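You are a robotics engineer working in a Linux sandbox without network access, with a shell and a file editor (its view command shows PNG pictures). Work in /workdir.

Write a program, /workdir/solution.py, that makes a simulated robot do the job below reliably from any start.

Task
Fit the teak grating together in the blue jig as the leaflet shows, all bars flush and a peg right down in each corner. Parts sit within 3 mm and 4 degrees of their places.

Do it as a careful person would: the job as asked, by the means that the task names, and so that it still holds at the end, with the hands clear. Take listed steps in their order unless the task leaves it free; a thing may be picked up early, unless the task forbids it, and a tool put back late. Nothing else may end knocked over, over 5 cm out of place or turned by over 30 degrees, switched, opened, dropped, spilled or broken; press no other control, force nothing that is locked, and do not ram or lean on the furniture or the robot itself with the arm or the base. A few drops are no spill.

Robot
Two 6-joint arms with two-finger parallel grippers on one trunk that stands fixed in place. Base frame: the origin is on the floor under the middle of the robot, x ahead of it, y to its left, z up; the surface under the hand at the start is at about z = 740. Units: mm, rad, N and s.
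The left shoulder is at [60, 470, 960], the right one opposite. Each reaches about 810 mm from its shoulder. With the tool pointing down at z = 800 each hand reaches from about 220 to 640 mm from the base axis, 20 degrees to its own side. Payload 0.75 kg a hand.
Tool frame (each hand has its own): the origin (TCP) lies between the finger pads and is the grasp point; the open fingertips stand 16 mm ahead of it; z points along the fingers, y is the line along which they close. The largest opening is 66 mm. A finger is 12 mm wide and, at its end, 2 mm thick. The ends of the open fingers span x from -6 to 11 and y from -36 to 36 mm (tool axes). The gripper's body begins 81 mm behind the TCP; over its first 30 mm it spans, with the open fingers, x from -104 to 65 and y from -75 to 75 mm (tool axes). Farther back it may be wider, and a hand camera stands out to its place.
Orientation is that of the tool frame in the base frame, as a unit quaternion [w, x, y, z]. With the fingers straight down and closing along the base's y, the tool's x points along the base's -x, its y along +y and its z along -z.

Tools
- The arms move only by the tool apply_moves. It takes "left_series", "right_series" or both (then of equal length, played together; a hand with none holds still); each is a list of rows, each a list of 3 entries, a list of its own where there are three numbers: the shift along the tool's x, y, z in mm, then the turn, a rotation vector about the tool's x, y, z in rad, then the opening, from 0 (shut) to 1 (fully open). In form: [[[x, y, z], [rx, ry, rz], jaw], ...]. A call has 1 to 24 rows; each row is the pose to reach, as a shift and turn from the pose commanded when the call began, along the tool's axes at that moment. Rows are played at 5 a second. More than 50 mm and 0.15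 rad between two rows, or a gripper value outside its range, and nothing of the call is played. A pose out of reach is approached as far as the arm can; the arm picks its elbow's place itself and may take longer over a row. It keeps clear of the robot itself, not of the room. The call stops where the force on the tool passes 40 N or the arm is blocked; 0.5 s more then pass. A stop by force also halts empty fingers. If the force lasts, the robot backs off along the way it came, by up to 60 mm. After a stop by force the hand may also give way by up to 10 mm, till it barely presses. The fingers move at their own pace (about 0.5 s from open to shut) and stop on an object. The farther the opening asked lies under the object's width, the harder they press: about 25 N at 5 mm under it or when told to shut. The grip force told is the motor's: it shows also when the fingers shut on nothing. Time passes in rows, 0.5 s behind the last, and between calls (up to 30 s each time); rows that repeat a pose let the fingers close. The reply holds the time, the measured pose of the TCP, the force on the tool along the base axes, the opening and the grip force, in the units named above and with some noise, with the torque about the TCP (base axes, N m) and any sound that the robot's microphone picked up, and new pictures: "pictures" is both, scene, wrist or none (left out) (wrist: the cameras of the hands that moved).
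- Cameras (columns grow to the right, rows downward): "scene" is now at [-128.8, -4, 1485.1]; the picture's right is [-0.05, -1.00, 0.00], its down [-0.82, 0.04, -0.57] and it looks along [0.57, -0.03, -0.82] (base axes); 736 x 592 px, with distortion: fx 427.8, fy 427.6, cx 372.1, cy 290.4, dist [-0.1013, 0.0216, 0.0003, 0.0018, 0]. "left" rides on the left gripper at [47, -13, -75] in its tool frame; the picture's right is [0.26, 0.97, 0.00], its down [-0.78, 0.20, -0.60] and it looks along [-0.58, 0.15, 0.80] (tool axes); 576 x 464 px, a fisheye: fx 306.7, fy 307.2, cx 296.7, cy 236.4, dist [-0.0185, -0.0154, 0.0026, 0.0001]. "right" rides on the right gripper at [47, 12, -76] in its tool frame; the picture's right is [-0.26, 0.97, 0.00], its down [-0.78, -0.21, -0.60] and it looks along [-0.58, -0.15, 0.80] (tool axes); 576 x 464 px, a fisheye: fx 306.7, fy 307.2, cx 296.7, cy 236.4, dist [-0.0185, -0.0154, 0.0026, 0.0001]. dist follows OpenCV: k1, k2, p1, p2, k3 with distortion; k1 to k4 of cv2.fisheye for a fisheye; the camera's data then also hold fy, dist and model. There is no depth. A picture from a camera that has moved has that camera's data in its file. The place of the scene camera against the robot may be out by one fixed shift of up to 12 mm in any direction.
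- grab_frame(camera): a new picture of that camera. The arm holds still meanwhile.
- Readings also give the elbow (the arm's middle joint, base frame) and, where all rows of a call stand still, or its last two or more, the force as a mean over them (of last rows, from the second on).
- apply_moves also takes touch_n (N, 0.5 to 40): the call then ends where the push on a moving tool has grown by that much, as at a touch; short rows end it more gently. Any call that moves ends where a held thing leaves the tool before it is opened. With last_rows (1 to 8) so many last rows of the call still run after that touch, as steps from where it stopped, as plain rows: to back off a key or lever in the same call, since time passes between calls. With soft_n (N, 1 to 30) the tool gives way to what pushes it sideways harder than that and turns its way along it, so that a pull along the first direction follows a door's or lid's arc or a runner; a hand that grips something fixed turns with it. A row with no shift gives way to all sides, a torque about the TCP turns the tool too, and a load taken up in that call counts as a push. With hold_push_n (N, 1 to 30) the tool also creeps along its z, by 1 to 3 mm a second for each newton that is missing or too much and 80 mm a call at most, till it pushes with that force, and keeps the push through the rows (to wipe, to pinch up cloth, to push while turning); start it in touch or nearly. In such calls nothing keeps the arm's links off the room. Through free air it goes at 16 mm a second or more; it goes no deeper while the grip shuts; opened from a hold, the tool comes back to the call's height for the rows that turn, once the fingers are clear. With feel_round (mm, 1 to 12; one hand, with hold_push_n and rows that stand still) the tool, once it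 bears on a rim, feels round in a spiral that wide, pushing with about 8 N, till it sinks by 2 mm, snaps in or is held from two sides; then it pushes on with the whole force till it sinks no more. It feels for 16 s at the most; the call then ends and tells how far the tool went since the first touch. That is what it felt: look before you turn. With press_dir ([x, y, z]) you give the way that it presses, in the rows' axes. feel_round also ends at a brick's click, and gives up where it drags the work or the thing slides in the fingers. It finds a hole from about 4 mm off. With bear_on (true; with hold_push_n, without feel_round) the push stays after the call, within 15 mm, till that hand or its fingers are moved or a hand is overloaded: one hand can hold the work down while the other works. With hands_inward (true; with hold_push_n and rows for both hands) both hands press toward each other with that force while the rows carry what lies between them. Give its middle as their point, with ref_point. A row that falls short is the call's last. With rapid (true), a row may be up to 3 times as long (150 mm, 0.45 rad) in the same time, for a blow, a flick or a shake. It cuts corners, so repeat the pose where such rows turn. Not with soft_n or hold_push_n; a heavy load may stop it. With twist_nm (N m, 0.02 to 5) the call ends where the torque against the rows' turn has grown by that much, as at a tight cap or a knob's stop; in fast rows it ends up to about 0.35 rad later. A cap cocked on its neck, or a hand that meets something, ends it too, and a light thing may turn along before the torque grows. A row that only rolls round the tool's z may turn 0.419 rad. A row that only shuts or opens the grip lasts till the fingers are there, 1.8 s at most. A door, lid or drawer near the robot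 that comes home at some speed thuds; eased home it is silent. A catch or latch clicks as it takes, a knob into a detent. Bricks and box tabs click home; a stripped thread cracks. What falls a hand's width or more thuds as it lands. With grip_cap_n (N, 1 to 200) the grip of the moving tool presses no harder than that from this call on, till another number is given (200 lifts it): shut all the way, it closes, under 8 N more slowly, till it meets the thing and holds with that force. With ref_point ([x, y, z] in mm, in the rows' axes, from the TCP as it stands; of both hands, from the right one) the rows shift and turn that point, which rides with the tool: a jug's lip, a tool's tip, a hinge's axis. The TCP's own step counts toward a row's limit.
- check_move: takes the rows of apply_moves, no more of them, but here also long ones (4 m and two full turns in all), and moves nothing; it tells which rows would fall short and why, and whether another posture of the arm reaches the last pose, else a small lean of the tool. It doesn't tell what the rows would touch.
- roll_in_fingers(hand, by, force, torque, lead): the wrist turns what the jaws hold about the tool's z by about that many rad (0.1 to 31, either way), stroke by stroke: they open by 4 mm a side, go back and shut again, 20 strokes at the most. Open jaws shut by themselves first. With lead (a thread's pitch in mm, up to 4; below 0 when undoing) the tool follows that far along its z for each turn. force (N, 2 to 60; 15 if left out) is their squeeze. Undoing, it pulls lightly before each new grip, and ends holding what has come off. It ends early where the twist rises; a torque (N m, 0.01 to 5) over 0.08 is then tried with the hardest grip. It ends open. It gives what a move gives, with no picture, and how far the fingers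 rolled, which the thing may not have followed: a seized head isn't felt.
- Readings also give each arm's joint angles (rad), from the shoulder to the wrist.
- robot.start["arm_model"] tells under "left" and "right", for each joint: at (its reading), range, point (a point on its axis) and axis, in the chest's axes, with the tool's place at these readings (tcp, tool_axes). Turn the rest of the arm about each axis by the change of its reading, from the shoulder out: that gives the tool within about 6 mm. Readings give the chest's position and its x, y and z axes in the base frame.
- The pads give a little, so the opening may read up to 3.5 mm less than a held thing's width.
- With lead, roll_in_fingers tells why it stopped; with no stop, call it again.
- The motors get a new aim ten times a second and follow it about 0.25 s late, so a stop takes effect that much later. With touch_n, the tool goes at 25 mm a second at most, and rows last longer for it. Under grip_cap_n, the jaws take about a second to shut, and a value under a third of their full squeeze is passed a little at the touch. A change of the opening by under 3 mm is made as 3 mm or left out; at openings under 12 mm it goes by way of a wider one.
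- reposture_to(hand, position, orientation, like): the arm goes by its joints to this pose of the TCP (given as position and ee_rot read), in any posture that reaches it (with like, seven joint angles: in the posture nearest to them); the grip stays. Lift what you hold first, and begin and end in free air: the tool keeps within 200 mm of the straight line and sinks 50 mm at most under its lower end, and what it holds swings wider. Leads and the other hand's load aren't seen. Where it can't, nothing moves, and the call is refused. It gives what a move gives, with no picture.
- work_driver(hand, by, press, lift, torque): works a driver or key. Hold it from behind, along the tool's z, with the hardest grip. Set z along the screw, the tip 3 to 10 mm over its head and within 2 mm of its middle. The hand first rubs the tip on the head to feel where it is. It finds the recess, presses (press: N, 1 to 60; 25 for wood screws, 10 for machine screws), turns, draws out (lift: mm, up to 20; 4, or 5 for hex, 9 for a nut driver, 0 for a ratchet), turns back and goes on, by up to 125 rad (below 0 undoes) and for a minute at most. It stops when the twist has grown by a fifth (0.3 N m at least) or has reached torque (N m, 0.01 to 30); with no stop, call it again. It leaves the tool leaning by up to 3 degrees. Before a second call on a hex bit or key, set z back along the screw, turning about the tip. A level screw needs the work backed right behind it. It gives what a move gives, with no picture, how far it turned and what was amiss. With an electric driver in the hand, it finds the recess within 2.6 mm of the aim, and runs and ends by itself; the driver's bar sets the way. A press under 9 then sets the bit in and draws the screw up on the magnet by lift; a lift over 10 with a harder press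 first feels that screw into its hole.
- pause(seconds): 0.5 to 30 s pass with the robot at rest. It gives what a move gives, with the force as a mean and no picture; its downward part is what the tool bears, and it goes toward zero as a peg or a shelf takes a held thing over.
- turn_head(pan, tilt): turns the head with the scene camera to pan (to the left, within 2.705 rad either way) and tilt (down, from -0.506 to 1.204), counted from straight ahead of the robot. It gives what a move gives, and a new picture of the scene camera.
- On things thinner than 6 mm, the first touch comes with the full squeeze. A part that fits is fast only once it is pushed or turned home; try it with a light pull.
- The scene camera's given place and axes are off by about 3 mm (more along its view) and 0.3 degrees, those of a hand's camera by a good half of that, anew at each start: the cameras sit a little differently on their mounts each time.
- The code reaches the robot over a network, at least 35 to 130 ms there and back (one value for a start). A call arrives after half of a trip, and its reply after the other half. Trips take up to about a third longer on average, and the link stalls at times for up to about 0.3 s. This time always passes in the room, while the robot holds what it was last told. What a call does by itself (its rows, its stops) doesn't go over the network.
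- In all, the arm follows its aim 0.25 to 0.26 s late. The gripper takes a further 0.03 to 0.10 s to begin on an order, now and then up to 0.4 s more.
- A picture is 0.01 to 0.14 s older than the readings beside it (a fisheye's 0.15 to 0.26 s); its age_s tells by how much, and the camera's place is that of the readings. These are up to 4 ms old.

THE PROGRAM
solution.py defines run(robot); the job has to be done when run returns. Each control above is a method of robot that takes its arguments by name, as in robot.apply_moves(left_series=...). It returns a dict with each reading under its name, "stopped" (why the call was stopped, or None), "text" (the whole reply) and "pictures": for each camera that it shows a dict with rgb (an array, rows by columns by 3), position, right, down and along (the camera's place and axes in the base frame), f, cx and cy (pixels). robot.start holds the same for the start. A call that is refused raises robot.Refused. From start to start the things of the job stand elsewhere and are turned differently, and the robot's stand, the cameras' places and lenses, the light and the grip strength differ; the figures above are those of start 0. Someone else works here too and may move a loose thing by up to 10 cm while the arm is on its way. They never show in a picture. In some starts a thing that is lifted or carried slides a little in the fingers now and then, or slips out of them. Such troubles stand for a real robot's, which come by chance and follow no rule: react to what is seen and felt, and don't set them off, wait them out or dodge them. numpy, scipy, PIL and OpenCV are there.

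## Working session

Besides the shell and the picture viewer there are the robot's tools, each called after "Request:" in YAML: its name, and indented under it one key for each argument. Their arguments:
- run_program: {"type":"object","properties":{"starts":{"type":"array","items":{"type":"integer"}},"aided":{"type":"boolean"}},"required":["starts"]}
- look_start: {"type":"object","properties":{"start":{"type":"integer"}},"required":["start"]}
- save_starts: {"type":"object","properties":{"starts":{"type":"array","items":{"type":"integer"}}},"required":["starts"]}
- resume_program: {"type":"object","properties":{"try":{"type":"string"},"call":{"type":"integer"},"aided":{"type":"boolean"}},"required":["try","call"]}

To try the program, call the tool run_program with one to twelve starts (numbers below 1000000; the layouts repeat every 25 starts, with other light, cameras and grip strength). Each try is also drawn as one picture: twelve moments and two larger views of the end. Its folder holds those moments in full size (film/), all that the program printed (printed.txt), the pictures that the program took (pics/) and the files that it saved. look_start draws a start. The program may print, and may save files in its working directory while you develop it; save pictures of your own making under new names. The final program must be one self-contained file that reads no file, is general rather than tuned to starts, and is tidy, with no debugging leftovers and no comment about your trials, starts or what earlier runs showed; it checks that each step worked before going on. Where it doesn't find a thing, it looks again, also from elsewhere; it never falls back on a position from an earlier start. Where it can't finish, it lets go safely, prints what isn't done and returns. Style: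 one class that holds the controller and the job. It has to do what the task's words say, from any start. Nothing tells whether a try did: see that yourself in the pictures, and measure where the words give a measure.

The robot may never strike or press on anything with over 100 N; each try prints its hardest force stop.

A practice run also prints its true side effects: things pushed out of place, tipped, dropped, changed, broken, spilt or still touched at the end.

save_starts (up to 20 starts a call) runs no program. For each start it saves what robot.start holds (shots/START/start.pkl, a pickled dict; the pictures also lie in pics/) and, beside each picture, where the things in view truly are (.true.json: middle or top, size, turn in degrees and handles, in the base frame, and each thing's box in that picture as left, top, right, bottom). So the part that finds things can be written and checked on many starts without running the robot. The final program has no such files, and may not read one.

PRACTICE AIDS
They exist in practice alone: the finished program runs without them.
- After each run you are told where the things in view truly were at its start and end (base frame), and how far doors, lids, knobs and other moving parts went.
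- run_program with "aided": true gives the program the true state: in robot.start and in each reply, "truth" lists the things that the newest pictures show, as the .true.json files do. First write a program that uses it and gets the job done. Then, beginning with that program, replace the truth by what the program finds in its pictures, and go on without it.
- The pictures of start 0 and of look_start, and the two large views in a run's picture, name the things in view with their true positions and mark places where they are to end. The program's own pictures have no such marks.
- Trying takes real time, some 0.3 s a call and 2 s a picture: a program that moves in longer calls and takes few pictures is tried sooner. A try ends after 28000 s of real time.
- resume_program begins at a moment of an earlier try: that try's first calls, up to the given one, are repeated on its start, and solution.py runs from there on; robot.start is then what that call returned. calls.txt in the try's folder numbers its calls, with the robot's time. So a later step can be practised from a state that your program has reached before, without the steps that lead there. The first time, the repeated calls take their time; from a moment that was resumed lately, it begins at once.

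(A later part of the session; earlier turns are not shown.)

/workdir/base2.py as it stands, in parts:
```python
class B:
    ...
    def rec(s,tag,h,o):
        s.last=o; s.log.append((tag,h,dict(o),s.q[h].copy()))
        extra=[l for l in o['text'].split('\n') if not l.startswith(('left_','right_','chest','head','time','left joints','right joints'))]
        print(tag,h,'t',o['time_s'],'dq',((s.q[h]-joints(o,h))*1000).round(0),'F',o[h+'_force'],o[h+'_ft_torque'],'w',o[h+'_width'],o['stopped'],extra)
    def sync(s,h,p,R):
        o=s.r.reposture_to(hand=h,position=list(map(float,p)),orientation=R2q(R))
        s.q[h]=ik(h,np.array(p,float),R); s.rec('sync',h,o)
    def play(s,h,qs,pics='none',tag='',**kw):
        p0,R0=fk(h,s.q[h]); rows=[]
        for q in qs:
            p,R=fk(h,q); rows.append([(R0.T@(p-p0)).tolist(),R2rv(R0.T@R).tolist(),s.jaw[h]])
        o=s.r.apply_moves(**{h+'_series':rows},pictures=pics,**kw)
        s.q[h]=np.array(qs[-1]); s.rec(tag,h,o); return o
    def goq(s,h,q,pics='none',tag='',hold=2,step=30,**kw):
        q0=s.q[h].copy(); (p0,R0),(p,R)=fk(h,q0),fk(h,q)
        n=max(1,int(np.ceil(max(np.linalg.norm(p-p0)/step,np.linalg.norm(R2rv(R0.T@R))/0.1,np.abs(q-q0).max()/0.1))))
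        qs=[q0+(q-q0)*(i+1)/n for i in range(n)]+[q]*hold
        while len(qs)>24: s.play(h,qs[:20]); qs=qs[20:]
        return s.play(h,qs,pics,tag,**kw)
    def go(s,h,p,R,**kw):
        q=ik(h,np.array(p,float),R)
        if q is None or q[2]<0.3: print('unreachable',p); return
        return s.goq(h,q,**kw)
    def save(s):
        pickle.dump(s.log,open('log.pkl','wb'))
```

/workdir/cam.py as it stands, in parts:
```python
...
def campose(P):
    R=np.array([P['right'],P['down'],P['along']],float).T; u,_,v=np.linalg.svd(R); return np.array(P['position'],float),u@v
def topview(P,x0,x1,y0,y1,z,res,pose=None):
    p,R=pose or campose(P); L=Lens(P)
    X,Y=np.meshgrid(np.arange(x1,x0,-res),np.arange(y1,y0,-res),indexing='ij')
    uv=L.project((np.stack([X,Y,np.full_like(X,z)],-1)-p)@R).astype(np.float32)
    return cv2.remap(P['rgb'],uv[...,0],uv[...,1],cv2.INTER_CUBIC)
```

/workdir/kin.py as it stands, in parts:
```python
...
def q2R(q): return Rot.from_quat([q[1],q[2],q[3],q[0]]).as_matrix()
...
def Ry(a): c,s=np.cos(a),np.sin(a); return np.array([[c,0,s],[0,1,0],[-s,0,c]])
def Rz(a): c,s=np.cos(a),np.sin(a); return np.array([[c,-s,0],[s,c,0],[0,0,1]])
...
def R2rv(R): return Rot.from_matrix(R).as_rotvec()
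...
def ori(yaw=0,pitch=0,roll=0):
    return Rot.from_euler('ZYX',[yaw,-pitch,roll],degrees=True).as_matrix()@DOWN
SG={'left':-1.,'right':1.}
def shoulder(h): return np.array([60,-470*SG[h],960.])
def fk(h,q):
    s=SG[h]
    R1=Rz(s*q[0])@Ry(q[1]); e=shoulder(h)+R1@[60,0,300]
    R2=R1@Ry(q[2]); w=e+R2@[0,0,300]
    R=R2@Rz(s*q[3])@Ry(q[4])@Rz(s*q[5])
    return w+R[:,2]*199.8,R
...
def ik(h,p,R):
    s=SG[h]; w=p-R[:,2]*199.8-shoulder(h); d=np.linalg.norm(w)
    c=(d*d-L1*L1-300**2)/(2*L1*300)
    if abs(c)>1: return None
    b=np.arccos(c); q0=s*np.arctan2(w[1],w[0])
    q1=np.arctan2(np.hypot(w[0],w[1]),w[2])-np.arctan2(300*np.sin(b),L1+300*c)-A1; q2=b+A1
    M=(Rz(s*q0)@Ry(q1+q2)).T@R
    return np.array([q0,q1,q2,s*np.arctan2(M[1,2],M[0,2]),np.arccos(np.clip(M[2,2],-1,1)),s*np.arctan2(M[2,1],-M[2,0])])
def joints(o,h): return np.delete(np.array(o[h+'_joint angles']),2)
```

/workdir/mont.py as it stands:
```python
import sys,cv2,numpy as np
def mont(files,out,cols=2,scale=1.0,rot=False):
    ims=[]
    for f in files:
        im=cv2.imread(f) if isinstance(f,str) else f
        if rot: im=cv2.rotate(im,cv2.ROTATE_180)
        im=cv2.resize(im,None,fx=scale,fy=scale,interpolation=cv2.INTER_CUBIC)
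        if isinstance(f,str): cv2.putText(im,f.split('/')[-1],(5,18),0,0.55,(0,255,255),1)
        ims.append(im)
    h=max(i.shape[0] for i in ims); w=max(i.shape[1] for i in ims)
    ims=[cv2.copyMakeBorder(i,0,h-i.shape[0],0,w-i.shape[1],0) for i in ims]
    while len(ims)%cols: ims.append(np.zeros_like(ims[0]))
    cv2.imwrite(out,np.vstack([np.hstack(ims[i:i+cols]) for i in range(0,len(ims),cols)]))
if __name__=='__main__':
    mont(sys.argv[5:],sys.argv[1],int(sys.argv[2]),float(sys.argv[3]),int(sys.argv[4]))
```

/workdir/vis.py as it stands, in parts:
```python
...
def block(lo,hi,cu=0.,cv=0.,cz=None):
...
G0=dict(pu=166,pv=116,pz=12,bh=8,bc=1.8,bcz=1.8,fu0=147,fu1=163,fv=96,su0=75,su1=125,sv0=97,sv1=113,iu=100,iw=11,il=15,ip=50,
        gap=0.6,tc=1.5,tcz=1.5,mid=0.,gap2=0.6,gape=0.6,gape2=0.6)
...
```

```bash
cd /workdir; cat > cal.py <<'EOF'
from vis import *
from scipy.optimize import least_squares
V=pickle.load(open('V2.pkl','rb'))
np.set_printoptions(linewidth=200,suppress=True)
def axes(h,q):
    s=SG[h]; S=shoulder(h); R0=Rz(s*q[0]); R1=R0@Ry(q[1]); e=S+R1@[60,0,300]; R2=R1@Ry(q[2]); w=e+R2@[0,0,300]; R3=R2@Rz(s*q[3]); R=R3@Ry(q[4])
    return np.array([[0,0,s],R0[:,1],R0[:,1],s*R2[:,2],R3[:,1],s*R[:,2]]),np.array([S,S,e,w,w,w])
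for h in('right','left'):
    D=[]
    for t,hh,o,qc,p,R in V:
        if hh!=h: continue
        q=joints(o,h); pc,Rc=campose(o['pictures'][h]); A,C=axes(h,q)
        J=np.concatenate([np.cross(A,pc-C),A],1).T
        tcp=np.array(o[h+'_position']); Rt=q2R(o[h+'_ee_rot'])
        tau=(np.cross(A,tcp-C)@np.array(o[h+'_force']))/1000+A@np.array(o[h+'_ft_torque'])
        # gravity torques, unit masses at elbow, wrist, tool
        pts=[C[2],C[3],tcp-Rt[:,2]*100]; gt=np.array([[np.cross(A[j],P-C[j])[2]*(j<n)*-1/1000 for j in range(6)] for P,n in zip(pts,(2,3,6))])
        D.append(NS(t=t,q=q,J=J,e=np.r_[p-pc,R2rv(R@Rc.T)],Rc=Rc,pc=pc,tau=tau,gt=gt,dq=None if qc is None else qc-q))
    W=np.r_[[1]*3,[200]*3]
    def model(name,cols,pr):
        A=np.concatenate([cols(d)*W[:,None] for d in D]); y=np.concatenate([d.e*W for d in D])
        x=np.linalg.solve(A.T@A+np.diag(0.3**2/np.array(pr)**2),A.T@y); r=(y-A@x).reshape(-1,6)/W
        print(h,name,'rms',r[:,:3].std(0).round(2),np.degrees(r[:,3:].std(0)).round(2),'\n    ',(x*np.where(np.array(pr)<0.3,1000,1)).round(1)); return r
    mount=lambda d:np.block([[d.Rc,np.zeros((3,3))],[np.zeros((3,3)),d.Rc]])
    def base(d):
        r=d.pc-shoulder(h); return np.block([[np.eye(3),-np.array([[0,-r[2],r[1]],[r[2],0,-r[0]],[-r[1],r[0],0]])],[np.zeros((3,3)),np.eye(3)]])
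    model('off',lambda d:d.J,[.05]*6)
    model('off+mount',lambda d:np.c_[d.J,mount(d)],[.05]*6+[2]*3+[.005]*3)
    model('off+mount+base',lambda d:np.c_[d.J,mount(d),base(d)],[.05]*6+[2]*3+[.005]*3+[3]*3+[.005]*3)
    gcol=lambda d:np.c_[d.J[:,1]*(d.gt[1,1]+d.gt[2,1]),d.J[:,2]*(d.gt[1,2]+d.gt[2,2]),d.J[:,3]*d.gt[2,3],d.J[:,4]*d.gt[2,4]]
    model('off+mount+grav',lambda d:np.c_[d.J,mount(d),gcol(d)],[.05]*6+[2]*3+[.005]*3+[.1]*4)
    r=model('off+mount+grav+tau',lambda d:np.c_[d.J,mount(d),gcol(d),d.J*d.tau],[.05]*6+[2]*3+[.005]*3+[.1]*4+[.05]*6)
    r=model('off+mount+grav+tau+gain',lambda d:np.c_[d.J,mount(d),gcol(d),d.J*d.tau,d.J*(d.q-1)],[.05]*6+[2]*3+[.005]*3+[.1]*4+[.05]*6+[.02]*6)
    if h=='right':
      for d,rr in zip(D[:44],r): print(d.t,(np.linalg.solve(d.J,d.e)*1000).round(0),d.tau.round(2),d.q.round(1),rr[:3].round(1),np.degrees(rr[3:]).round(1))
EOF
python3 cal.py
```

```text
right off rms [1.39 1.01 0.71] [0.16 0.18 0.12] 
     [-22.9   9.1 -21.9  51.   32.3   8.5]
right off+mount rms [0.84 0.8  0.62] [0.14 0.13 0.09] 
     [-22.1   7.5 -13.6  47.3  28.1   9.6   0.9   2.3   0.1  -0.3   3.1   3.8]
right off+mount+base rms [0.44 0.45 0.46] [0.05 0.12 0.08] 
     [-11.6   2.6  -7.2  43.4  29.6  22.6   1.1   1.9   0.2  -0.6   3.4   2.2   4.7  -3.4  -1.8   3.9  -0.2  -0.1]
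right off+mount+grav rms [0.59 0.91 0.52] [0.1  0.12 0.09] 
     [-22.2  27.5 -36.5  47.   27.2  10.    0.9   2.8  -0.5  -0.2   3.3   3.7 -18.5  43.1  32.6 -82.5]
right off+mount+grav+tau rms [0.56 0.91 0.52] [0.09 0.12 0.09] 
     [-22.3  27.8 -35.5  47.   27.3  10.1   1.    2.8  -0.4  -0.3   3.5   3.7 -18.9  41.8  28.6 -89.6   0.7   0.1   0.   -2.3   0.2   3.5]
right off+mount+grav+tau+gain rms [0.58 0.83 0.49] [0.09 0.12 0.07] 
     [ -23.2   49.3  -46.4   54.6   28.8    9.7    0.9    2.8   -0.3   -0.3    3.3    3.8  -37.7   62.7  136.2 -194.7    0.7    0.1   -0.    -3.     0.4    4.1   -3.9    8.9   -0.8    7.4   -8.2   -0.4]
st [-24.   8. -20.  52.  30.   6.] [ 0.06 -1.72 -1.5   0.03 -0.31  0.02] [ 0.8  0.6  1.4 -0.   1.   0.3] [-0.  -0.4 -0.2] [ 0.  -0.1 -0. ]
stair2 [-26.   9. -22.  53.  32.   4.] [-0.28 -1.22 -1.62 -0.16 -0.82 -0.05] [ 0.8  0.6  1.4 -0.   1.   0.3] [ 0.7 -0.9  0.2] [ 0. -0. -0.]
stair4 [-25.   8. -22.  53.  34.   5.] [-0.43 -0.96 -2.31 -0.21 -1.54 -0.04] [ 0.8  0.6  1.4 -0.   1.   0.3] [-0.1 -0.6  0.4] [-0.1  0.1  0. ]
stair6 [-25.   9. -22.  53.  34.   5.] [ 0.2   0.64 -1.76 -0.03 -1.69 -0.05] [ 0.8  0.6  1.4 -0.   1.   0.3] [ 0.1 -0.8  0.4] [-0.  0.  0.]
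stair8 [-24.   8. -21.  52.  33.   5.] [ 0.17  0.1  -3.17  0.01 -2.52 -0.04] [ 0.8  0.6  1.4 -0.   1.   0.3] [-0.3 -0.7  0.3] [-0.1  0.1  0. ]
stair6 [-24.   8. -21.  53.  34.   5.] [0.26 1.   2.01 0.16 0.95 0.03] [ 0.8  0.6  1.4 -0.   1.   0.3] [-0.3 -0.5  0.3] [0.  0.1 0. ]
stair4 [-24.   9. -23.  54.  36.   5.] [ 0.51 -0.15  0.49  0.25  0.61  0.07] [ 0.8  0.6  1.4 -0.   1.   0.3] [-0.2 -0.4  0.6] [ 0.   0.1 -0. ]
stair2 [-24.   8. -21.  53.  33.   6.] [0.03 0.19 2.43 0.1  1.85 0.05] [ 0.8  0.6  1.4 -0.   1.   0.3] [-0.4 -0.2  0. ] [0. 0. 0.]
stair0 [-24.   9. -21.  54.  31.   6.] [ 0.18 -0.52  0.62  0.12  0.79  0.04] [ 0.8  0.6  1.4 -0.1  1.   0.3] [ 0.1 -0.4 -0.4] [ 0.1  0.  -0. ]
stair-2 [-24.   8. -20.  53.  32.   6.] [0.65 0.61 3.15 0.34 2.25 0.06] [ 0.7  0.7  1.4 -0.1  0.9  0.2] [-0.2 -0.5  0. ] [ 0.1  0.  -0.1]
stair-4 [-24.   9. -21.  54.  31.   5.] [-0.26  0.93  3.46  0.12  2.19  0.09] [ 0.7  0.7  1.4 -0.1  0.9  0.2] [ 0.  -0.2 -0.3] [ 0.1 -0.   0. ]
stair-6 [-23.   9. -23.  54.  33.   5.] [ 0.28 -0.59  0.85  0.18  0.89  0.03] [ 0.7  0.7  1.3 -0.1  0.9  0.2] [ 0.   0.  -0.1] [0. 0. 0.]
stair-8 [-23.   9. -23.  54.  32.   5.] [-0.34  0.59  2.91  0.05  2.14  0.07] [ 0.7  0.7  1.3 -0.1  0.9  0.2] [-0.   0.3 -0.2] [ 0.1 -0.1  0.1]
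stair-6 [-24.   9. -23.  55.  32.   4.] [-0.02 -1.25 -1.9  -0.05 -1.1  -0.02] [ 0.7  0.7  1.3 -0.1  0.9  0.2] [ 0.2 -0.2 -0. ] [0. 0. 0.]
stair-4 [-24.   9. -24.  54.  31.   4.] [ 0.35 -0.3  -2.7  -0.01 -2.03 -0.03] [ 0.7  0.7  1.4 -0.1  0.9  0.2] [ 0.7 -0.3  0.2] [ 0.1 -0.1 -0. ]
stair-2 [-24.   9. -21.  47.  29.   7.] [ 0.5   0.24 -2.75  0.07 -2.3  -0.01] [ 0.7  0.7  1.4 -0.1  0.9  0.3] [ 0.7 -0.9 -0.3] [-0.1 -0.3  0.1]
stair0 [-24.  10. -23.  52.  32.   5.] [-0.23  0.1  -3.17 -0.15 -2.54 -0.01] [ 0.8  0.7  1.4 -0.   1.   0.3] [ 0.3 -0.5 -0.4] [-0.1 -0.   0. ]
stair2 [-25.  11. -26.  53.  34.   5.] [ 0.09  0.58 -2.88 -0.12 -2.44 -0.06] [ 0.8  0.7  1.4 -0.   1.   0.3] [ 0.7 -0.2  0.1] [-0. -0. -0.]
stair4 [-25.   9. -24.  55.  32.   5.] [-0.25  1.47 -0.78 -0.   -1.28  0.03] [ 0.8  0.7  1.4 -0.   1.   0.3] [0.2 0.  0.4] [ 0.1 -0.  -0. ]
cal [-25.   6. -19.  53.  31.   6.] [ 0.3   0.46  3.07 -0.17  2.79 -0.09] [0.8 0.9 0.9 0.2 0.9 1.2] [-0.2  1.6  0.7] [0.  0.3 0.1]
cal [-21.  12. -29.  49.  40.  12.] [0.7  0.52 2.13 0.29 1.75 0.02] [ 0.8  1.   0.9  0.1  1.4 -0.4] [-0.3 -0.2  0.4] [-0.  -0.1  0. ]
cal [-21.   7. -20.  58.  36.   5.] [-0.34  0.29 -3.27 -0.04 -2.1  -0.04] [ 0.7  0.6  1.4  0.1  0.7 -0.5] [-0.2  0.7  0.3] [0.1 0.2 0.1]
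cal [-23.   9. -24.  52.  32.   5.] [ 0.34  1.31  3.57  0.07  2.18 -0.  ] [0.7 0.8 1.1 0.  0.8 0.5] [ 0.3  0.9 -0.1] [0.  0.  0.1]
cal [-23.   8. -21.  63.  32.  -2.] [-0.62  1.41 -1.94 -0.1  -1.51  0.09] [ 0.7  0.7  1.4 -0.2  0.6 -0.2] [ 0.5  0.1 -0.2] [0.1 0.1 0.1]
cal [-29.   5. -12.  57.  21.  -5.] [ 0.53  0.98 -2.06 -0.05 -1.35 -0.05] [ 0.7  0.5  1.8 -0.2  0.6  1.5] [ 0.3 -0.9  0.1] [0.2 0.1 0.1]
cal [-22.   8. -21.  56.  34.   4.] [-0.26  0.52  3.12  0.03  1.73  0.01] [ 0.7  0.6  1.5 -0.1  0.8 -0.4] [ 0.2 -0.4 -0. ] [ 0.1 -0.   0.1]
cal [-20.   5. -14.  56.  29.   7.] [-0.41  1.1   3.92  0.2   2.64  0.04] [ 0.9  0.8  1.1 -0.2  0.8 -0.4] [-0.4  0.2 -0.7] [0.1 0.  0.1]
cal [-24.   7. -21.  52.  32.  10.] [-0.17  2.59  4.43 -0.09  3.54 -0.05] [ 1.   1.   0.7 -0.   1.1  0.8] [-1.5  0.7  0.7] [-0.1  0.1 -0. ]
cal [-25.   7. -17.  52.  27.   6.] [ 0.66 -0.44 -3.72  0.08 -2.65 -0.03] [ 0.8  0.7  1.2 -0.1  1.1  0.8] [ 0.1 -0.3 -0. ] [ 0.  0. -0.]
cal [-19.   7. -21.  52.  36.  12.] [-0.12  0.8   2.46 -0.    2.61  0.05] [ 0.9  1.1  0.6 -0.   1.  -0.9] [-0.7  0.6  0.2] [0.  0.  0.1]
cal [-21.   3. -13.  57.  31.   4.] [ 0.77  0.74 -2.56  0.01 -1.57 -0.05] [ 0.9  0.6  1.7 -0.1  0.6 -0.4] [-1.  -1.9  0.4] [ 0.1  0.  -0. ]
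cal [-21.   6. -17.  46.  24.  10.] [ 0.55  0.87  3.36  0.18  2.28 -0.03] [ 0.7  0.9  1.  -0.1  0.7  1. ] [-0.1  2.2 -0.4] [-0.  -0.2 -0. ]
cal [-24.  11. -25.  53.  31.   5.] [ 0.01 -0.58 -3.18  0.04 -2.63 -0.03] [0.6 0.9 1.  0.1 1.  0.8] [ 0.3  1.4 -0.1] [0.1 0.2 0.1]
cal [-21.  10. -20.  53.  31.  10.] [ 0.44  0.52 -3.11 -0.01 -2.51  0.07] [ 0.7  0.6  1.4 -0.2  1.  -0.6] [ 0.9 -0.9 -0.2] [ 0.1 -0.2 -0.1]
cal [-25.   5. -18.  62.  29.  -4.] [ 0.15 -1.79 -1.69 -0.05 -0.41  0.04] [ 0.9  0.6  1.6 -0.3  0.6  0.6] [-0.3 -0.6  0.6] [0.1 0.1 0. ]
cal [-24.  17. -38.  50.  38.  10.] [ 0.83  2.66  4.56 -0.12  3.86 -0.05] [0.6 1.  0.6 0.2 1.2 0.9] [0.5 1.2 0.1] [0.  0.2 0. ]
cal [-31.   8. -16.  59.  27.  -9.] [-0.07  0.14 -2.8   0.02 -1.57  0.04] [ 0.7  0.3  1.9 -0.   0.7  0.9] [ 0.4 -1.5  0.4] [0.2 0.1 0.2]
cal [-19.  10. -24.  50.  37.  13.] [ 0.15  2.27  4.43 -0.01  3.12 -0.02] [ 0.7  0.9  0.9  0.   1.3 -0.8] [ 0.1 -0.  -0. ] [-0.  -0.1 -0. ]
cal [-21.   1.  -7.  62.  32.  -1.] [-0.13  0.18 -3.22 -0.01 -1.86  0.03] [ 0.9  0.7  1.5 -0.   0.6 -1.4] [-0.4 -1.2  0.1] [0.1 0.3 0.2]
cal [-25.   8. -20.  45.  30.   7.] [ 0.17 -0.33  0.81  0.01  1.15 -0.02] [ 0.8  1.   0.7 -0.   1.6  1.4] [-0.1  0.3 -0.3] [-0.1 -0.1  0.1]
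cal [-19.  11. -28.  57.  39.   7.] [-0.07 -0.08 -3.19 -0.05 -2.36 -0.01] [ 0.7  0.8  1.1  0.   0.8 -0.7] [ 0.6  1.3 -0.3] [0.  0.2 0.1]
x [-25.  27. -49.  43.  41.  12.] [-0.52 -0.91 -3.71  0.09 -3.56  0.05] [0.5 0.8 0.8 0.2 1.9 0.6] [ 1.7 -0.2 -1.2] [-0.3 -0.1  0. ]
x [-25.  20. -44.  46.  48.  12.] [-0.94 -0.76 -2.79 -0.01 -1.99  0.  ] [0.5 0.8 1.  0.2 1.7 0.6] [1.  0.1 1.8] [-0.2  0.1  0.1]
x [-23.  18. -34.  48.  40.  11.] [-0.17 -0.4  -3.51  0.18 -2.15  0.04] [0.4 0.6 1.5 0.1 1.3 0.4] [ 0.6  0.8 -0. ] [-0.1  0.1 -0. ]
left off rms [2.34 1.76 1.48] [0.07 0.19 0.16] 
     [ 12.3  -8.7  14.1 -30.5  -5.1  48.4]
left off+mount rms [0.71 1.1  0.97] [0.08 0.17 0.15] 
     [ 13.8   1.1  -4.6 -29.    1.7  49.4   1.7  -2.8  -2.7   0.3   2.2   0.9]
left off+mount+base rms [0.46 0.8  0.84] [0.05 0.17 0.17] 
     [  8.    1.9 -15.9 -24.7   2.8  42.2   1.6  -2.   -2.7   2.    1.9   0.2  -3.8  -0.3   0.7   8.1   2.3  -0.1]
left off+mount+grav rms [0.66 1.09 0.88] [0.1  0.19 0.15] 
     [ 13.9   4.  -19.9 -29.1   1.8  49.2   1.7  -2.8  -2.4   0.5   2.3   0.8  -4.1  30.2  48.  -59.2]
left off+mount+grav+tau rms [0.66 1.08 0.89] [0.11 0.19 0.14] 
     [ 13.9   4.  -19.1 -29.1   1.7  49.4   1.7  -2.8  -2.3   0.7   2.3   0.8  -4.1  28.8  37.5 -58.5   0.4  -0.2   0.1   1.7  -0.1  15.2]
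left off+mount+grav+tau+gain rms [0.78 0.89 0.63] [0.1  0.15 0.15] 
     [  14.6  -23.2  -35.7  -34.8    4.5   46.4    1.6   -3.2   -1.9    0.8    2.4    0.7   19.5   53.6    2.3 -105.     0.2   -0.2    0.2    1.7    0.1  -17.1    5.1   -6.9    8.    -5.5   -1.    -2.2]
```

```bash
cd /workdir
cat > t3.py <<'EOF'
from vis import *
G=dict(G0,fu0=146.3,fu1=162.3,sv0=96.3,sv1=112.3,il=15.7,bc=2,bcz=2)
for s in range(12):
    S=pickle.load(open(f'shots/{s}/start.pkl','rb')); P=S['pictures']['scene']
    im=topview(P,200.,900.,-500.,500.,752,2.).astype(float)
    m=((im[...,2]>1.3*im[...,0])&(im[...,2]>60)).astype(np.uint8)
    m=cv2.morphologyEx(m,cv2.MORPH_CLOSE,np.ones((11,11)))
    n,lab,st,_=cv2.connectedComponentsWithStats(m); k=1+st[1:,4].argmax()
    ij=np.argwhere(lab==k); xy=np.stack([900-2*ij[:,0],500-2*ij[:,1]],1).astype(np.float32)
    c,sz,a=cv2.minAreaRect(xy); print(s,np.round(c),np.round(sz),round((a+45)%90-45,1))
EOF
python3 t3.py
```

```text
0 [511. -58.] [234. 330.] 0.5
1 [ 475. -106.] [328. 234.] 0.0
2 [573.  -5.] [330. 238.] 0.0
3 [516. -56.] [332. 236.] 0.0
4 [565. -17.] [234. 328.] 0.7
5 [516.  42.] [328. 232.] 0.0
6 [467.  90.] [330. 236.] -0.4
7 [570.  -9.] [332. 241.] -0.5
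8 [576.  89.] [330. 236.] 0.0
9 [524.  42.] [235. 329.] 0.4
10 [ 465. -104.] [332. 238.] 0.0
11 [514. -59.] [326. 232.] 0.0
```

```bash
cd /workdir; cat > t1.py <<'EOF'
from cam import *
np.set_printoptions(linewidth=200,suppress=True)
L=pickle.load(open('runs/004_start0/log.pkl','rb'))
# left arm rests while right works
A=[o for t,h,o,q in L[20:60]]
for k in('left_position','left_ee_rot','left_joint angles','left_force','left_ft_torque','left_width'):
    a=np.array([o[k] for o in A]); print(k,(np.diff(a,axis=0).std(0)/1.414).round(5),a[0],a[-1])
E=[]
for t,h,o,q in L:
    if h in o['pictures']:
        p,R=campose(o['pictures'][h]); pf,Rf=fk(h,joints(o,h)); Rt=q2R(o[h+'_ee_rot'])
        E.append((h=='left',*(Rf.T@(p-pf)),*(Rt.T@(p-o[h+'_position'])),*(1000*R2rv(Rf.T@R)),*(1000*R2rv(Rt.T@R)),*(pf-o[h+'_position'])))
E=np.array(E)
for k in(0,1): e=E[E[:,0]==k,1:]; print(e.mean(0).round(2));print(e.std(0).round(2))
EOF
python3 t1.py
```

```text
left_position [0.0156 0.     0.    ] [ 299.6  480.2 1046.8] [ 299.8  480.2 1046.8]
left_ee_rot [0.00011 0.00011 0.      0.00011] [-0.008  0.     1.     0.   ] [-0.007 -0.001  1.     0.001]
left_joint angles [0.      0.      0.      0.      0.      0.00022 0.00022] [-0.042 -0.382  0.     2.    -0.002  1.541 -0.042] [-0.042 -0.382  0.     2.    -0.002  1.539 -0.04 ]
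left_force [0.68003 0.63259 0.46785] [ 0.2 -0.1  0. ] [0.4 0.4 0.3]
left_ft_torque [0.02313 0.02017 0.01902] [-0.05  0.08 -0.03] [ 0.01  0.02 -0.03]
left_width 0.0 65.9 65.9
[  47.71   12.76  -75.17   47.55   12.81  -74.82 -448.39 -582.76 1759.68 -447.87 -582.25 1759.09    0.19    0.25   -0.33]
[0.36 0.49 0.27 0.27 0.34 0.18 0.96 0.75 0.83 1.02 1.18 0.88 0.29 0.26 0.3 ]
[  47.29  -12.38  -75.42   47.13  -12.34  -74.97 -544.13 -419.07 1262.84 -543.45 -418.99 1263.81    0.14   -0.23   -0.41]
[0.36 0.32 0.29 0.18 0.19 0.15 0.98 0.83 0.72 0.79 0.96 0.81 0.36 0.34 0.41]
```

```bash
cd /workdir; cat kin.py base2.py > solution.py; cat >> solution.py <<'EOF'
def run(robot):
    b=B(robot)
    b.goq('left',ik('left',np.array([300,480,1050.]),ori(0)),tag='park')
    b.goq('right',ik('right',np.array([300,-480,1050.]),ori(0)),tag='park')
    b.sync('left',[300,480,1050.],ori(0)); b.sync('right',[300,-480,1050.],ori(0))
    h='right'; rng=np.random.default_rng(1)
    for n,(p,R) in enumerate([([450,-200,850],ori(0,10)),([560,-80,850],ori(20,35)),([550,-250,850],ori(80,30))]):
        b.go(h,p,R); q0=b.q[h].copy()
        for mode in range(3):
            for k in range(22):
                q=q0+rng.uniform(-1,1,6)*np.array([.008,.04,.025,.012,.015,.012])
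                if mode==0: qs=[q]
                elif mode==1: qs=[b.q[h]+(q-b.q[h])*(i+1)/6 for i in range(6)]+[q]
                else:
                    A=np.array([.006,.028,.018,.010,.014,.012])
                    qs=[q+A*(1-i/10)*(-1)**i for i in range(10)]+[q]
                b.play(h,qs,tag='m%d_%d'%(mode,n))
    b.save()
EOF
```

```text
(no output)
```

Request:
run_program:
  starts: [0,2]

```text
start 0: the program crashed; ended at 196 s after 117 calls; force stops 0; side effects: none; picture: runs/005_start0/film.png
truly, at the start (base frame, mm): long frame rail middle [544.0, 458.0, 750.0], turned 178.0 degrees; long bearer middle [620.0, 349.0, 750.0], turned 20.0 degrees; long bearer middle [367.0, 254.0, 750.0], turned 80.0 degrees; long frame rail middle [566.0, 219.0, 750.0], turned 5.0 degrees; short frame rail middle [406.0, -381.0, 750.0], turned -91.0 degrees; cross slat middle [330.0, -278.0, 750.0], turned -89.0 degrees; cross slat middle [462.0, -420.0, 750.0], turned -93.0 degrees; cross slat middle [514.0, -415.0, 750.0], turned -90.0 degrees; cross slat middle [752.0, -430.0, 750.0], turned -46.0 degrees; short frame rail middle [573.0, -386.0, 750.0], turned -85.0 degrees; oak peg middle [348.0, 15.0, 755.0], turned -90.0 degrees; oak peg middle [381.0, -53.0, 755.0], turned -30.0 degrees; oak peg middle [326.0, -124.0, 755.0], turned 51.0 degrees; oak peg middle [486.0, -279.0, 755.0], turned 47.0 degrees
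truly, at the end (base frame, mm): long frame rail middle [544.0, 458.0, 750.0], turned 178.0 degrees; long bearer middle [620.0, 349.0, 750.0], turned 20.0 degrees; long bearer middle [367.0, 254.0, 750.0], turned 80.0 degrees; long frame rail middle [566.0, 219.0, 750.0], turned 5.0 degrees; short frame rail middle [406.0, -381.0, 750.0], turned -91.0 degrees; cross slat middle [330.0, -278.0, 750.0], turned -89.0 degrees; cross slat middle [462.0, -420.0, 750.0], turned -93.0 degrees; cross slat middle [514.0, -415.0, 750.0], turned -90.0 degrees; cross slat middle [752.0, -430.0, 750.0], turned -46.0 degrees; short frame rail middle [573.0, -386.0, 750.0], turned -85.0 degrees; oak peg middle [348.0, 15.0, 755.0], turned -90.0 degrees; oak peg middle [381.0, -53.0, 755.0], turned -30.0 degrees; oak peg middle [326.0, -124.0, 755.0], turned 51.0 degrees; oak peg middle [486.0, -279.0, 755.0], turned 47.0 degrees; grating leaflet middle [776.0, -81.0, 873.0], turned -83.0 degrees
4, -5.4] [0.11, -0.15, 0.1] w 65.9 None []
m1_1 right t 166.3 dq [  2. -49.   1.  -3.   2.   2.] F [6.7, 5.1, -3.9] [0.14, -0.18, 0.12] w 65.9 None []
m1_1 right t 168.3 dq [  1. -15.  -5.  -1.   1.   1.] F [-8.5, -7.4, 0.5] [0.19, -0.18, 0.09] w 65.9 None []
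m1_1 right t 170.2 dq [  2. -46.   9.  -7.  -9.   4.] F [2.7, 1.7, -3.0] [0.19, -0.19, 0.09] w 65.9 None []
m1_1 right t 172.2 dq [  2. -14.  -2.  -2.   2.   8.] F [-3.3, -3.9, 2.1] [0.15, -0.1, 0.06] w 65.9 None []
m1_1 right t 174.2 dq [  1. -55.   4.  -2.  -5.  -7.] F [8.3, 6.3, -4.8] [0.09, -0.03, -0.03] w 65.9 None []
m1_1 right t 176.3 dq [ -0. -50. -10.   4.  -7.  -6.] F [1.7, -0.2, -3.7] [-0.11, 0.14, -0.06] w 65.9 None []
m1_1 right t 178.4 dq [ -1. -58.   5.  -7.  -9.   9.] F [2.7, 2.8, -4.7] [0.0, -0.06, 0.05] w 65.9 None []
m1_1 right t 180.4 dq [  1. -53.  -1. -11.   1.  15.] F [4.9, 5.0, -3.7] [0.07, 0.04, 0.04] w 65.9 None []
m1_1 right t 182.3 dq [  4. -15.   9. -11.  -3.  12.] F [2.3, 1.6, 3.2] [-0.23, 0.19, -0.11] w 65.9 None []
m1_1 right t 184.3 dq [ -1. -47.   4.  -6. -11.   7.] F [1.9, 2.6, -1.8] [-0.22, 0.15, -0.05] w 65.9 None []
m1_1 right t 186.3 dq [  4. -53.  -7.  -8.  -3.   8.] F [0.6, 0.3, -6.0] [0.17, -0.11, 0.05] w 65.9 None []
m1_1 right t 188.3 dq [ -3. -16.   3.   3.  -0.  -8.] F [-5.5, -4.5, 1.3] [0.18, -0.17, 0.08] w 65.9 None []
m1_1 right t 190.2 dq [ -1. -26.  -3.  -6.  -3.   7.] F [1.9, 2.0, 0.5] [-0.22, 0.22, -0.13] w 65.9 None []
m1_1 right t 192.2 dq [  1. -42.   4.   5.  -5.  -6.] F [9.0, 8.1, -1.7] [-0.27, 0.16, -0.08] w 65.9 None []
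m1_1 right t 194.2 dq [ -1. -11.  -1.   3.   1.  -4.] F [-1.0, -1.0, 2.0] [0.13, -0.07, 0.02] w 65.9 None []
m1_1 right t 196.1 dq [ -1. -18.  -8.   4.  -6.  -2.] F [-9.3, -9.1, 0.9] [0.25, -0.13, 0.07] w 65.9 None []
Traceback (most recent call last):
  File "solution.py", line 78, in run
    b.play(h,qs,tag='m%d_%d'%(mode,n))
    ~~~~~~^^^^^^^^^^^^^^^^^^^^^^^^^^^^
  File "solution.py", line 48, in play
    o=s.r.apply_moves(**{h+'_series':rows},pictures=pics,**kw)
Refused: row 2 steps farther than a row can; nothing moved

start 2: the program crashed; ended at 195 s after 117 calls; force stops 0; side effects: none; picture: runs/005_start2/film.png
truly, at the start (base frame, mm): long frame rail middle [584.0, 338.0, 750.0], turned -5.0 degrees; long bearer middle [527.0, 207.0, 750.0], turned -5.0 degrees; long bearer middle [581.0, 469.0, 750.0], turned -13.0 degrees; long frame rail middle [550.0, 280.0, 750.0], turned 0.0 degrees; short frame rail middle [438.0, -300.0, 750.0], turned -89.0 degrees; cross slat middle [377.0, -147.0, 750.0], turned 94.0 degrees; cross slat middle [520.0, -304.0, 750.0], turned 84.0 degrees; cross slat middle [375.0, -439.0, 750.0], turned 88.0 degrees; cross slat middle [718.0, -204.0, 750.0], turned 105.0 degrees; short frame rail middle [602.0, -357.0, 750.0], turned -102.0 degrees; oak peg middle [434.0, 115.0, 755.0], turned -166.0 degrees; oak peg middle [371.0, -4.0, 755.0], turned -138.0 degrees; oak peg middle [430.0, -117.0, 755.0], turned -39.0 degrees; oak peg middle [415.0, -174.0, 755.0], turned -52.0 degrees
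truly, at the end (base frame, mm): long frame rail middle [584.0, 338.0, 750.0], turned -5.0 degrees; long bearer middle [527.0, 207.0, 750.0], turned -5.0 degrees; long bearer middle [581.0, 469.0, 750.0], turned -13.0 degrees; long frame rail middle [550.0, 280.0, 750.0], turned 0.0 degrees; short frame rail middle [438.0, -300.0, 750.0], turned -89.0 degrees; cross slat middle [377.0, -147.0, 750.0], turned 94.0 degrees; cross slat middle [520.0, -304.0, 750.0], turned 84.0 degrees; cross slat middle [375.0, -439.0, 750.0], turned 88.0 degrees; cross slat middle [718.0, -204.0, 750.0], turned 105.0 degrees; short frame rail middle [602.0, -357.0, 750.0], turned -102.0 degrees; oak peg middle [434.0, 115.0, 755.0], turned -166.0 degrees; oak peg middle [371.0, -4.0, 755.0], turned -138.0 degrees; oak peg middle [430.0, -117.0, 755.0], turned -39.0 degrees; oak peg middle [415.0, -174.0, 755.0], turned -52.0 degrees; grating leaflet middle [906.0, 64.0, 873.0], turned -98.0 degrees
 -4.7] [-0.15, 0.08, -0.05] w 66.0 None []
m1_1 right t 165.4 dq [  2. -47.   6.  -3.  -1.  -2.] F [8.4, 8.0, -3.5] [0.15, -0.17, 0.07] w 66.0 None []
m1_1 right t 167.3 dq [  1. -11.  -3.   1.   1.  -3.] F [-3.9, -4.5, 2.6] [0.27, -0.11, 0.1] w 66.0 None []
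m1_1 right t 169.3 dq [  3. -41.   9.  -9.  -9.   7.] F [6.8, 6.2, -1.5] [-0.05, 0.0, -0.03] w 66.0 None []
m1_1 right t 171.2 dq [  4. -12.  -4.  -6.  -3.  11.] F [-7.7, -7.1, 2.6] [0.06, -0.08, 0.05] w 66.0 None []
m1_1 right t 173.2 dq [  1. -56.   2.  -1.   1.  -2.] F [12.2, 9.9, -3.7] [-0.13, 0.22, -0.1] w 66.0 None []
m1_1 right t 175.1 dq [ -0. -50. -10.  -6.  -3.   5.] F [-2.4, -1.6, -2.9] [-0.04, 0.03, -0.01] w 66.0 None []
m1_1 right t 177.1 dq [ -3. -58.  -4.  -0.  -6.   2.] F [1.3, 0.2, -5.7] [0.0, -0.08, 0.02] w 66.0 None []
m1_1 right t 179.0 dq [  1. -53.  -8.  -6.  -1.   6.] F [-1.7, -0.9, -5.6] [0.23, -0.16, 0.07] w 66.0 None []
m1_1 right t 181.0 dq [  2. -11.   6.   3.  -1.  -6.] F [1.2, 0.8, 2.2] [0.1, -0.02, 0.0] w 66.0 None []
m1_1 right t 183.0 dq [ -5. -43.   0.   2.  -9.  -5.] F [0.0, 0.1, -2.2] [0.12, -0.04, 0.03] w 66.0 None []
m1_1 right t 184.9 dq [  3. -55. -10.  -4.  -3.   6.] F [1.0, -0.1, -5.2] [0.06, -0.04, 0.03] w 66.0 None []
m1_1 right t 186.9 dq [ -3. -20.   5.  -0.  -2.   3.] F [2.9, 2.5, 0.4] [0.02, -0.07, 0.06] w 66.0 None []
m1_1 right t 188.8 dq [ -1. -28.  -8.  -8.  -4.   1.] F [-2.5, -1.9, -1.1] [-0.1, 0.16, -0.05] w 66.0 None []
m1_1 right t 190.8 dq [  3. -44.   2. -11.  -2.   8.] F [11.2, 9.3, -1.1] [-0.26, 0.14, -0.07] w 66.0 None []
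m1_1 right t 192.7 dq [  1. -11.   3.   1.   2.   1.] F [3.1, 1.9, 3.2] [0.15, -0.03, 0.0] w 66.0 None []
m1_1 right t 194.7 dq [ -2. -20. -10.   0.   0.   0.] F [-10.2, -9.4, 1.4] [0.09, -0.07, 0.05] w 66.0 None []
Traceback (most recent call last):
  File "solution.py", line 78, in run
    b.play(h,qs,tag='m%d_%d'%(mode,n))
    ~~~~~~^^^^^^^^^^^^^^^^^^^^^^^^^^^^
  File "solution.py", line 48, in play
    o=s.r.apply_moves(**{h+'_series':rows},pictures=pics,**kw)
Refused: row 2 steps farther than a row can; nothing moved
```

```bash
cd /workdir; cat > t1.py <<'EOF'
import re,sys,numpy as np
np.set_printoptions(linewidth=200,suppress=True)
for f in sys.argv[1:]:
    D={}
    for l in open(f+'/printed.txt'):
        m=re.match(r'(m\d_\d) .*dq \[(.*?)\]',l)
        if m: D.setdefault(m[1],[]).append([float(x) for x in m[2].split()])
    for k,a in D.items(): a=np.array(a); print(f,k,a.mean(0).round(1),a.std(0).round(1))
EOF
python3 t1.py runs/005_start0 runs/005_start2; grep m2_0 runs/005_start0/printed.txt | cut -c1-60 | head -12
```

```text
runs/005_start0 m0_0 [ -1.2 -28.   -1.   -1.4  -1.8   0.2] [ 2.9 18.   6.9  3.1  3.1  4.1]
runs/005_start0 m1_0 [  0.7 -26.6  -2.   -2.    0.    1.9] [ 2.  16.6  5.5  2.7  4.2  3.3]
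runs/005_start0 m2_0 [  0.4 -25.5  -5.1  -1.4   0.3   1. ] [1.9 7.5 4.6 2.  2.8 2.9]
runs/005_start0 m0_1 [  0.3 -28.9   1.2  -4.6  -3.4   4.5] [ 2.4 13.8  8.4  5.   6.1  6.2]
runs/005_start0 m1_1 [  0.6 -33.6  -1.3  -2.7  -2.8   2.4] [ 1.8 17.8  5.4  5.1  3.8  6.9]
runs/005_start2 m0_0 [  0.2 -26.   -3.7  -1.8  -0.8   3. ] [ 2.4 19.2  7.5  2.9  5.3  2.9]
runs/005_start2 m1_0 [  0.3 -26.3  -2.7   0.   -0.    0.4] [ 2.1 17.5  6.9  2.9  3.5  3.4]
runs/005_start2 m2_0 [  0.4 -26.2  -4.   -0.6  -0.6   0.6] [1.5 8.7 3.1 1.7 2.  2.5]
runs/005_start2 m0_1 [  0.9 -26.5  -2.8  -3.3  -2.2   3.5] [ 2.4 16.2  9.8  5.1  5.3  4.7]
runs/005_start2 m1_1 [  0.5 -33.2  -2.4  -3.6  -2.4   3. ] [ 2.4 17.4  6.5  3.9  3.5  4.7]
m2_0 right t 75.4 dq [ -1. -31.  -3.  -2.   0.  -1.] F [5.8,
m2_0 right t 78.1 dq [ -2. -16.  -7.   1.   0.  -4.] F [1.2,
m2_0 right t 80.9 dq [ -1. -20.  -5.  -1.   1.   0.] F [-3.2
m2_0 right t 83.6 dq [ -1. -20.  -6.  -1.   1.  -0.] F [-1.9
m2_0 right t 86.4 dq [  2. -21. -10.  -1.   1.   3.] F [-4.1
m2_0 right t 89.2 dq [  1. -12.  -7.   0.  -1.   2.] F [-6.0
m2_0 right t 91.9 dq [  4. -31.   6.  -4.  -7.   5.] F [4.4,
m2_0 right t 94.7 dq [ -1. -32.  -3.  -1.  -2.  -2.] F [0.5,
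m2_0 right t 97.4 dq [  1. -34.  -2.  -2.  -1.   1.] F [5.2,
m2_0 right t 100.3 dq [ -1. -32.  -7.   1.   2.  -4.] F [4.2
m2_0 right t 103.0 dq [ -0. -32.  -2.   1.  -3.   1.] F [-1.
m2_0 right t 105.8 dq [  2. -23.  -1.  -0.   0.   5.] F [5.1
```

```bash
cd /workdir; sed -i "s/        print(tag,h,'t'/        if extra or o['stopped']: print(tag,h,'t'/" base2.py; cat kin.py base2.py > solution.py; cat >> solution.py <<'EOF'
def run(robot):
    b=B(robot)
    b.goq('left',ik('left',np.array([300,480,1050.]),ori(0)),tag='park')
    b.goq('right',ik('right',np.array([300,-480,1050.]),ori(0)),tag='park')
    b.sync('left',[300,480,1050.],ori(0)); b.sync('right',[300,-480,1050.],ori(0))
    for h in SG:
        for j in (0.6,0.3,0.15,0,1):
            b.jaw[h]=j; b.play(h,[b.q[h]]*5,pics='wrist',tag='jaw')
    b.go('left',[330,150,950],ori(-80,30))
    for yaw in (0,90,170):
        b.go('right',[380,-130,900],ori(yaw,0))
        o=robot.grab_frame(camera='left'); b.rec('side','left',o); print(o.keys())
    o=robot.turn_head(pan=0,tilt=0.9); b.rec('head','left',o)
    b.save()
EOF
```

```text
(no output)
```

Request:
run_program:
  starts: [0]

```text
start 0: the program crashed; ended at 34 s after 17 calls; force stops 0; side effects: none; picture: runs/006_start0/film.png
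truly, at the start (base frame, mm): long frame rail middle [544.0, 458.0, 750.0], turned 178.0 degrees; long bearer middle [620.0, 349.0, 750.0], turned 20.0 degrees; long bearer middle [367.0, 254.0, 750.0], turned 80.0 degrees; long frame rail middle [566.0, 219.0, 750.0], turned 5.0 degrees; short frame rail middle [406.0, -381.0, 750.0], turned -91.0 degrees; cross slat middle [330.0, -278.0, 750.0], turned -89.0 degrees; cross slat middle [462.0, -420.0, 750.0], turned -93.0 degrees; cross slat middle [514.0, -415.0, 750.0], turned -90.0 degrees; cross slat middle [752.0, -430.0, 750.0], turned -46.0 degrees; short frame rail middle [573.0, -386.0, 750.0], turned -85.0 degrees; oak peg middle [348.0, 15.0, 755.0], turned -90.0 degrees; oak peg middle [381.0, -53.0, 755.0], turned -30.0 degrees; oak peg middle [326.0, -124.0, 755.0], turned 51.0 degrees; oak peg middle [486.0, -279.0, 755.0], turned 47.0 degrees
truly, at the end (base frame, mm): long frame rail middle [544.0, 458.0, 750.0], turned 178.0 degrees; long bearer middle [620.0, 349.0, 750.0], turned 20.0 degrees; long bearer middle [367.0, 254.0, 750.0], turned 80.0 degrees; long frame rail middle [566.0, 219.0, 750.0], turned 5.0 degrees; short frame rail middle [406.0, -381.0, 750.0], turned -91.0 degrees; cross slat middle [330.0, -278.0, 750.0], turned -89.0 degrees; cross slat middle [462.0, -420.0, 750.0], turned -93.0 degrees; cross slat middle [514.0, -415.0, 750.0], turned -90.0 degrees; cross slat middle [752.0, -430.0, 750.0], turned -46.0 degrees; short frame rail middle [573.0, -386.0, 750.0], turned -85.0 degrees; oak peg middle [348.0, 15.0, 755.0], turned -90.0 degrees; oak peg middle [381.0, -53.0, 755.0], turned -30.0 degrees; oak peg middle [326.0, -124.0, 755.0], turned 51.0 degrees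; oak peg middle [486.0, -279.0, 755.0], turned 47.0 degrees; grating leaflet middle [776.0, -81.0, 873.0], turned -83.0 degrees
Traceback (most recent call last):
  File "solution.py", line 73, in run
    o=robot.grab_frame(camera='left'); b.rec('side','left',o); print(o.keys())
                                       ~~~~~^^^^^^^^^^^^^^^^^
  File "solution.py", line 40, in rec
    if extra or o['stopped']: print(tag,h,'t',o['time_s'],'dq',((s.q[h]-joints(o,h))*1000).round(0),'F',o[h+'_force'],o[h+'_ft_torque'],'w',o[h+'_width'],o['stopped'],extra)
                                              ~^^^^^^^^^^
KeyError: 'time_s'
```

```bash
cd /workdir; sed -i "s/o=robot.grab_frame(camera='left'); b.rec('side','left',o); print(o.keys())/o=robot.grab_frame(camera='left'); b.log.append(('side','left',dict(b.last,**o),b.q['right'])); print(o.keys(),o['text'])/" solution.py
```

```text
(no output)
```

Request:
run_program:
  starts: [0]

```text
start 0: the program ran to its end; ended at 43 s after 22 calls; force stops 0; side effects: none; picture: runs/007_start0/film.png
truly, at the start (base frame, mm): long frame rail middle [544.0, 458.0, 750.0], turned 178.0 degrees; long bearer middle [620.0, 349.0, 750.0], turned 20.0 degrees; long bearer middle [367.0, 254.0, 750.0], turned 80.0 degrees; long frame rail middle [566.0, 219.0, 750.0], turned 5.0 degrees; short frame rail middle [406.0, -381.0, 750.0], turned -91.0 degrees; cross slat middle [330.0, -278.0, 750.0], turned -89.0 degrees; cross slat middle [462.0, -420.0, 750.0], turned -93.0 degrees; cross slat middle [514.0, -415.0, 750.0], turned -90.0 degrees; cross slat middle [752.0, -430.0, 750.0], turned -46.0 degrees; short frame rail middle [573.0, -386.0, 750.0], turned -85.0 degrees; oak peg middle [348.0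, 15.0, 755.0], turned -90.0 degrees; oak peg middle [381.0, -53.0, 755.0], turned -30.0 degrees; oak peg middle [326.0, -124.0, 755.0], turned 51.0 degrees; oak peg middle [486.0, -279.0, 755.0], turned 47.0 degrees
truly, at the end (base frame, mm): long frame rail middle [544.0, 458.0, 750.0], turned 178.0 degrees; long bearer middle [620.0, 349.0, 750.0], turned 20.0 degrees; long bearer middle [367.0, 254.0, 750.0], turned 80.0 degrees; long frame rail middle [566.0, 219.0, 750.0], turned 5.0 degrees; short frame rail middle [406.0, -381.0, 750.0], turned -91.0 degrees; cross slat middle [330.0, -278.0, 750.0], turned -89.0 degrees; cross slat middle [462.0, -420.0, 750.0], turned -93.0 degrees; cross slat middle [514.0, -415.0, 750.0], turned -90.0 degrees; cross slat middle [752.0, -430.0, 750.0], turned -46.0 degrees; short frame rail middle [573.0, -386.0, 750.0], turned -85.0 degrees; oak peg middle [348.0, 15.0, 755.0], turned -90.0 degrees; oak peg middle [381.0, -53.0, 755.0], turned -30.0 degrees; oak peg middle [326.0, -124.0, 755.0], turned 51.0 degrees; oak peg middle [486.0, -279.0, 755.0], turned 47.0 degrees; grating leaflet middle [776.0, -81.0, 873.0], turned -83.0 degrees
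dict_keys(['stopped', 'text', 'taken', 'pictures']) taken
dict_keys(['stopped', 'text', 'taken', 'pictures']) taken
dict_keys(['stopped', 'text', 'taken', 'pictures']) taken
```

```bash
cd /workdir; P=runs/007_start0/pics; ls $P | grep png | tr '\n' ' '; python3 mont.py v/a.png 3 0.92 1 $(ls $P/*_left.png | tail -3) $(ls $P/*_right.png | sed -n '3p;4p;5p')
```

```text
000_left.png 000_right.png 000_scene.png 006_left.png 007_left.png 009_left.png 010_left.png 011_left.png 013_right.png 014_right.png 015_right.png 016_right.png 018_right.png 022_left.png 025_left.png 027_left.png 028_scene.png 
```

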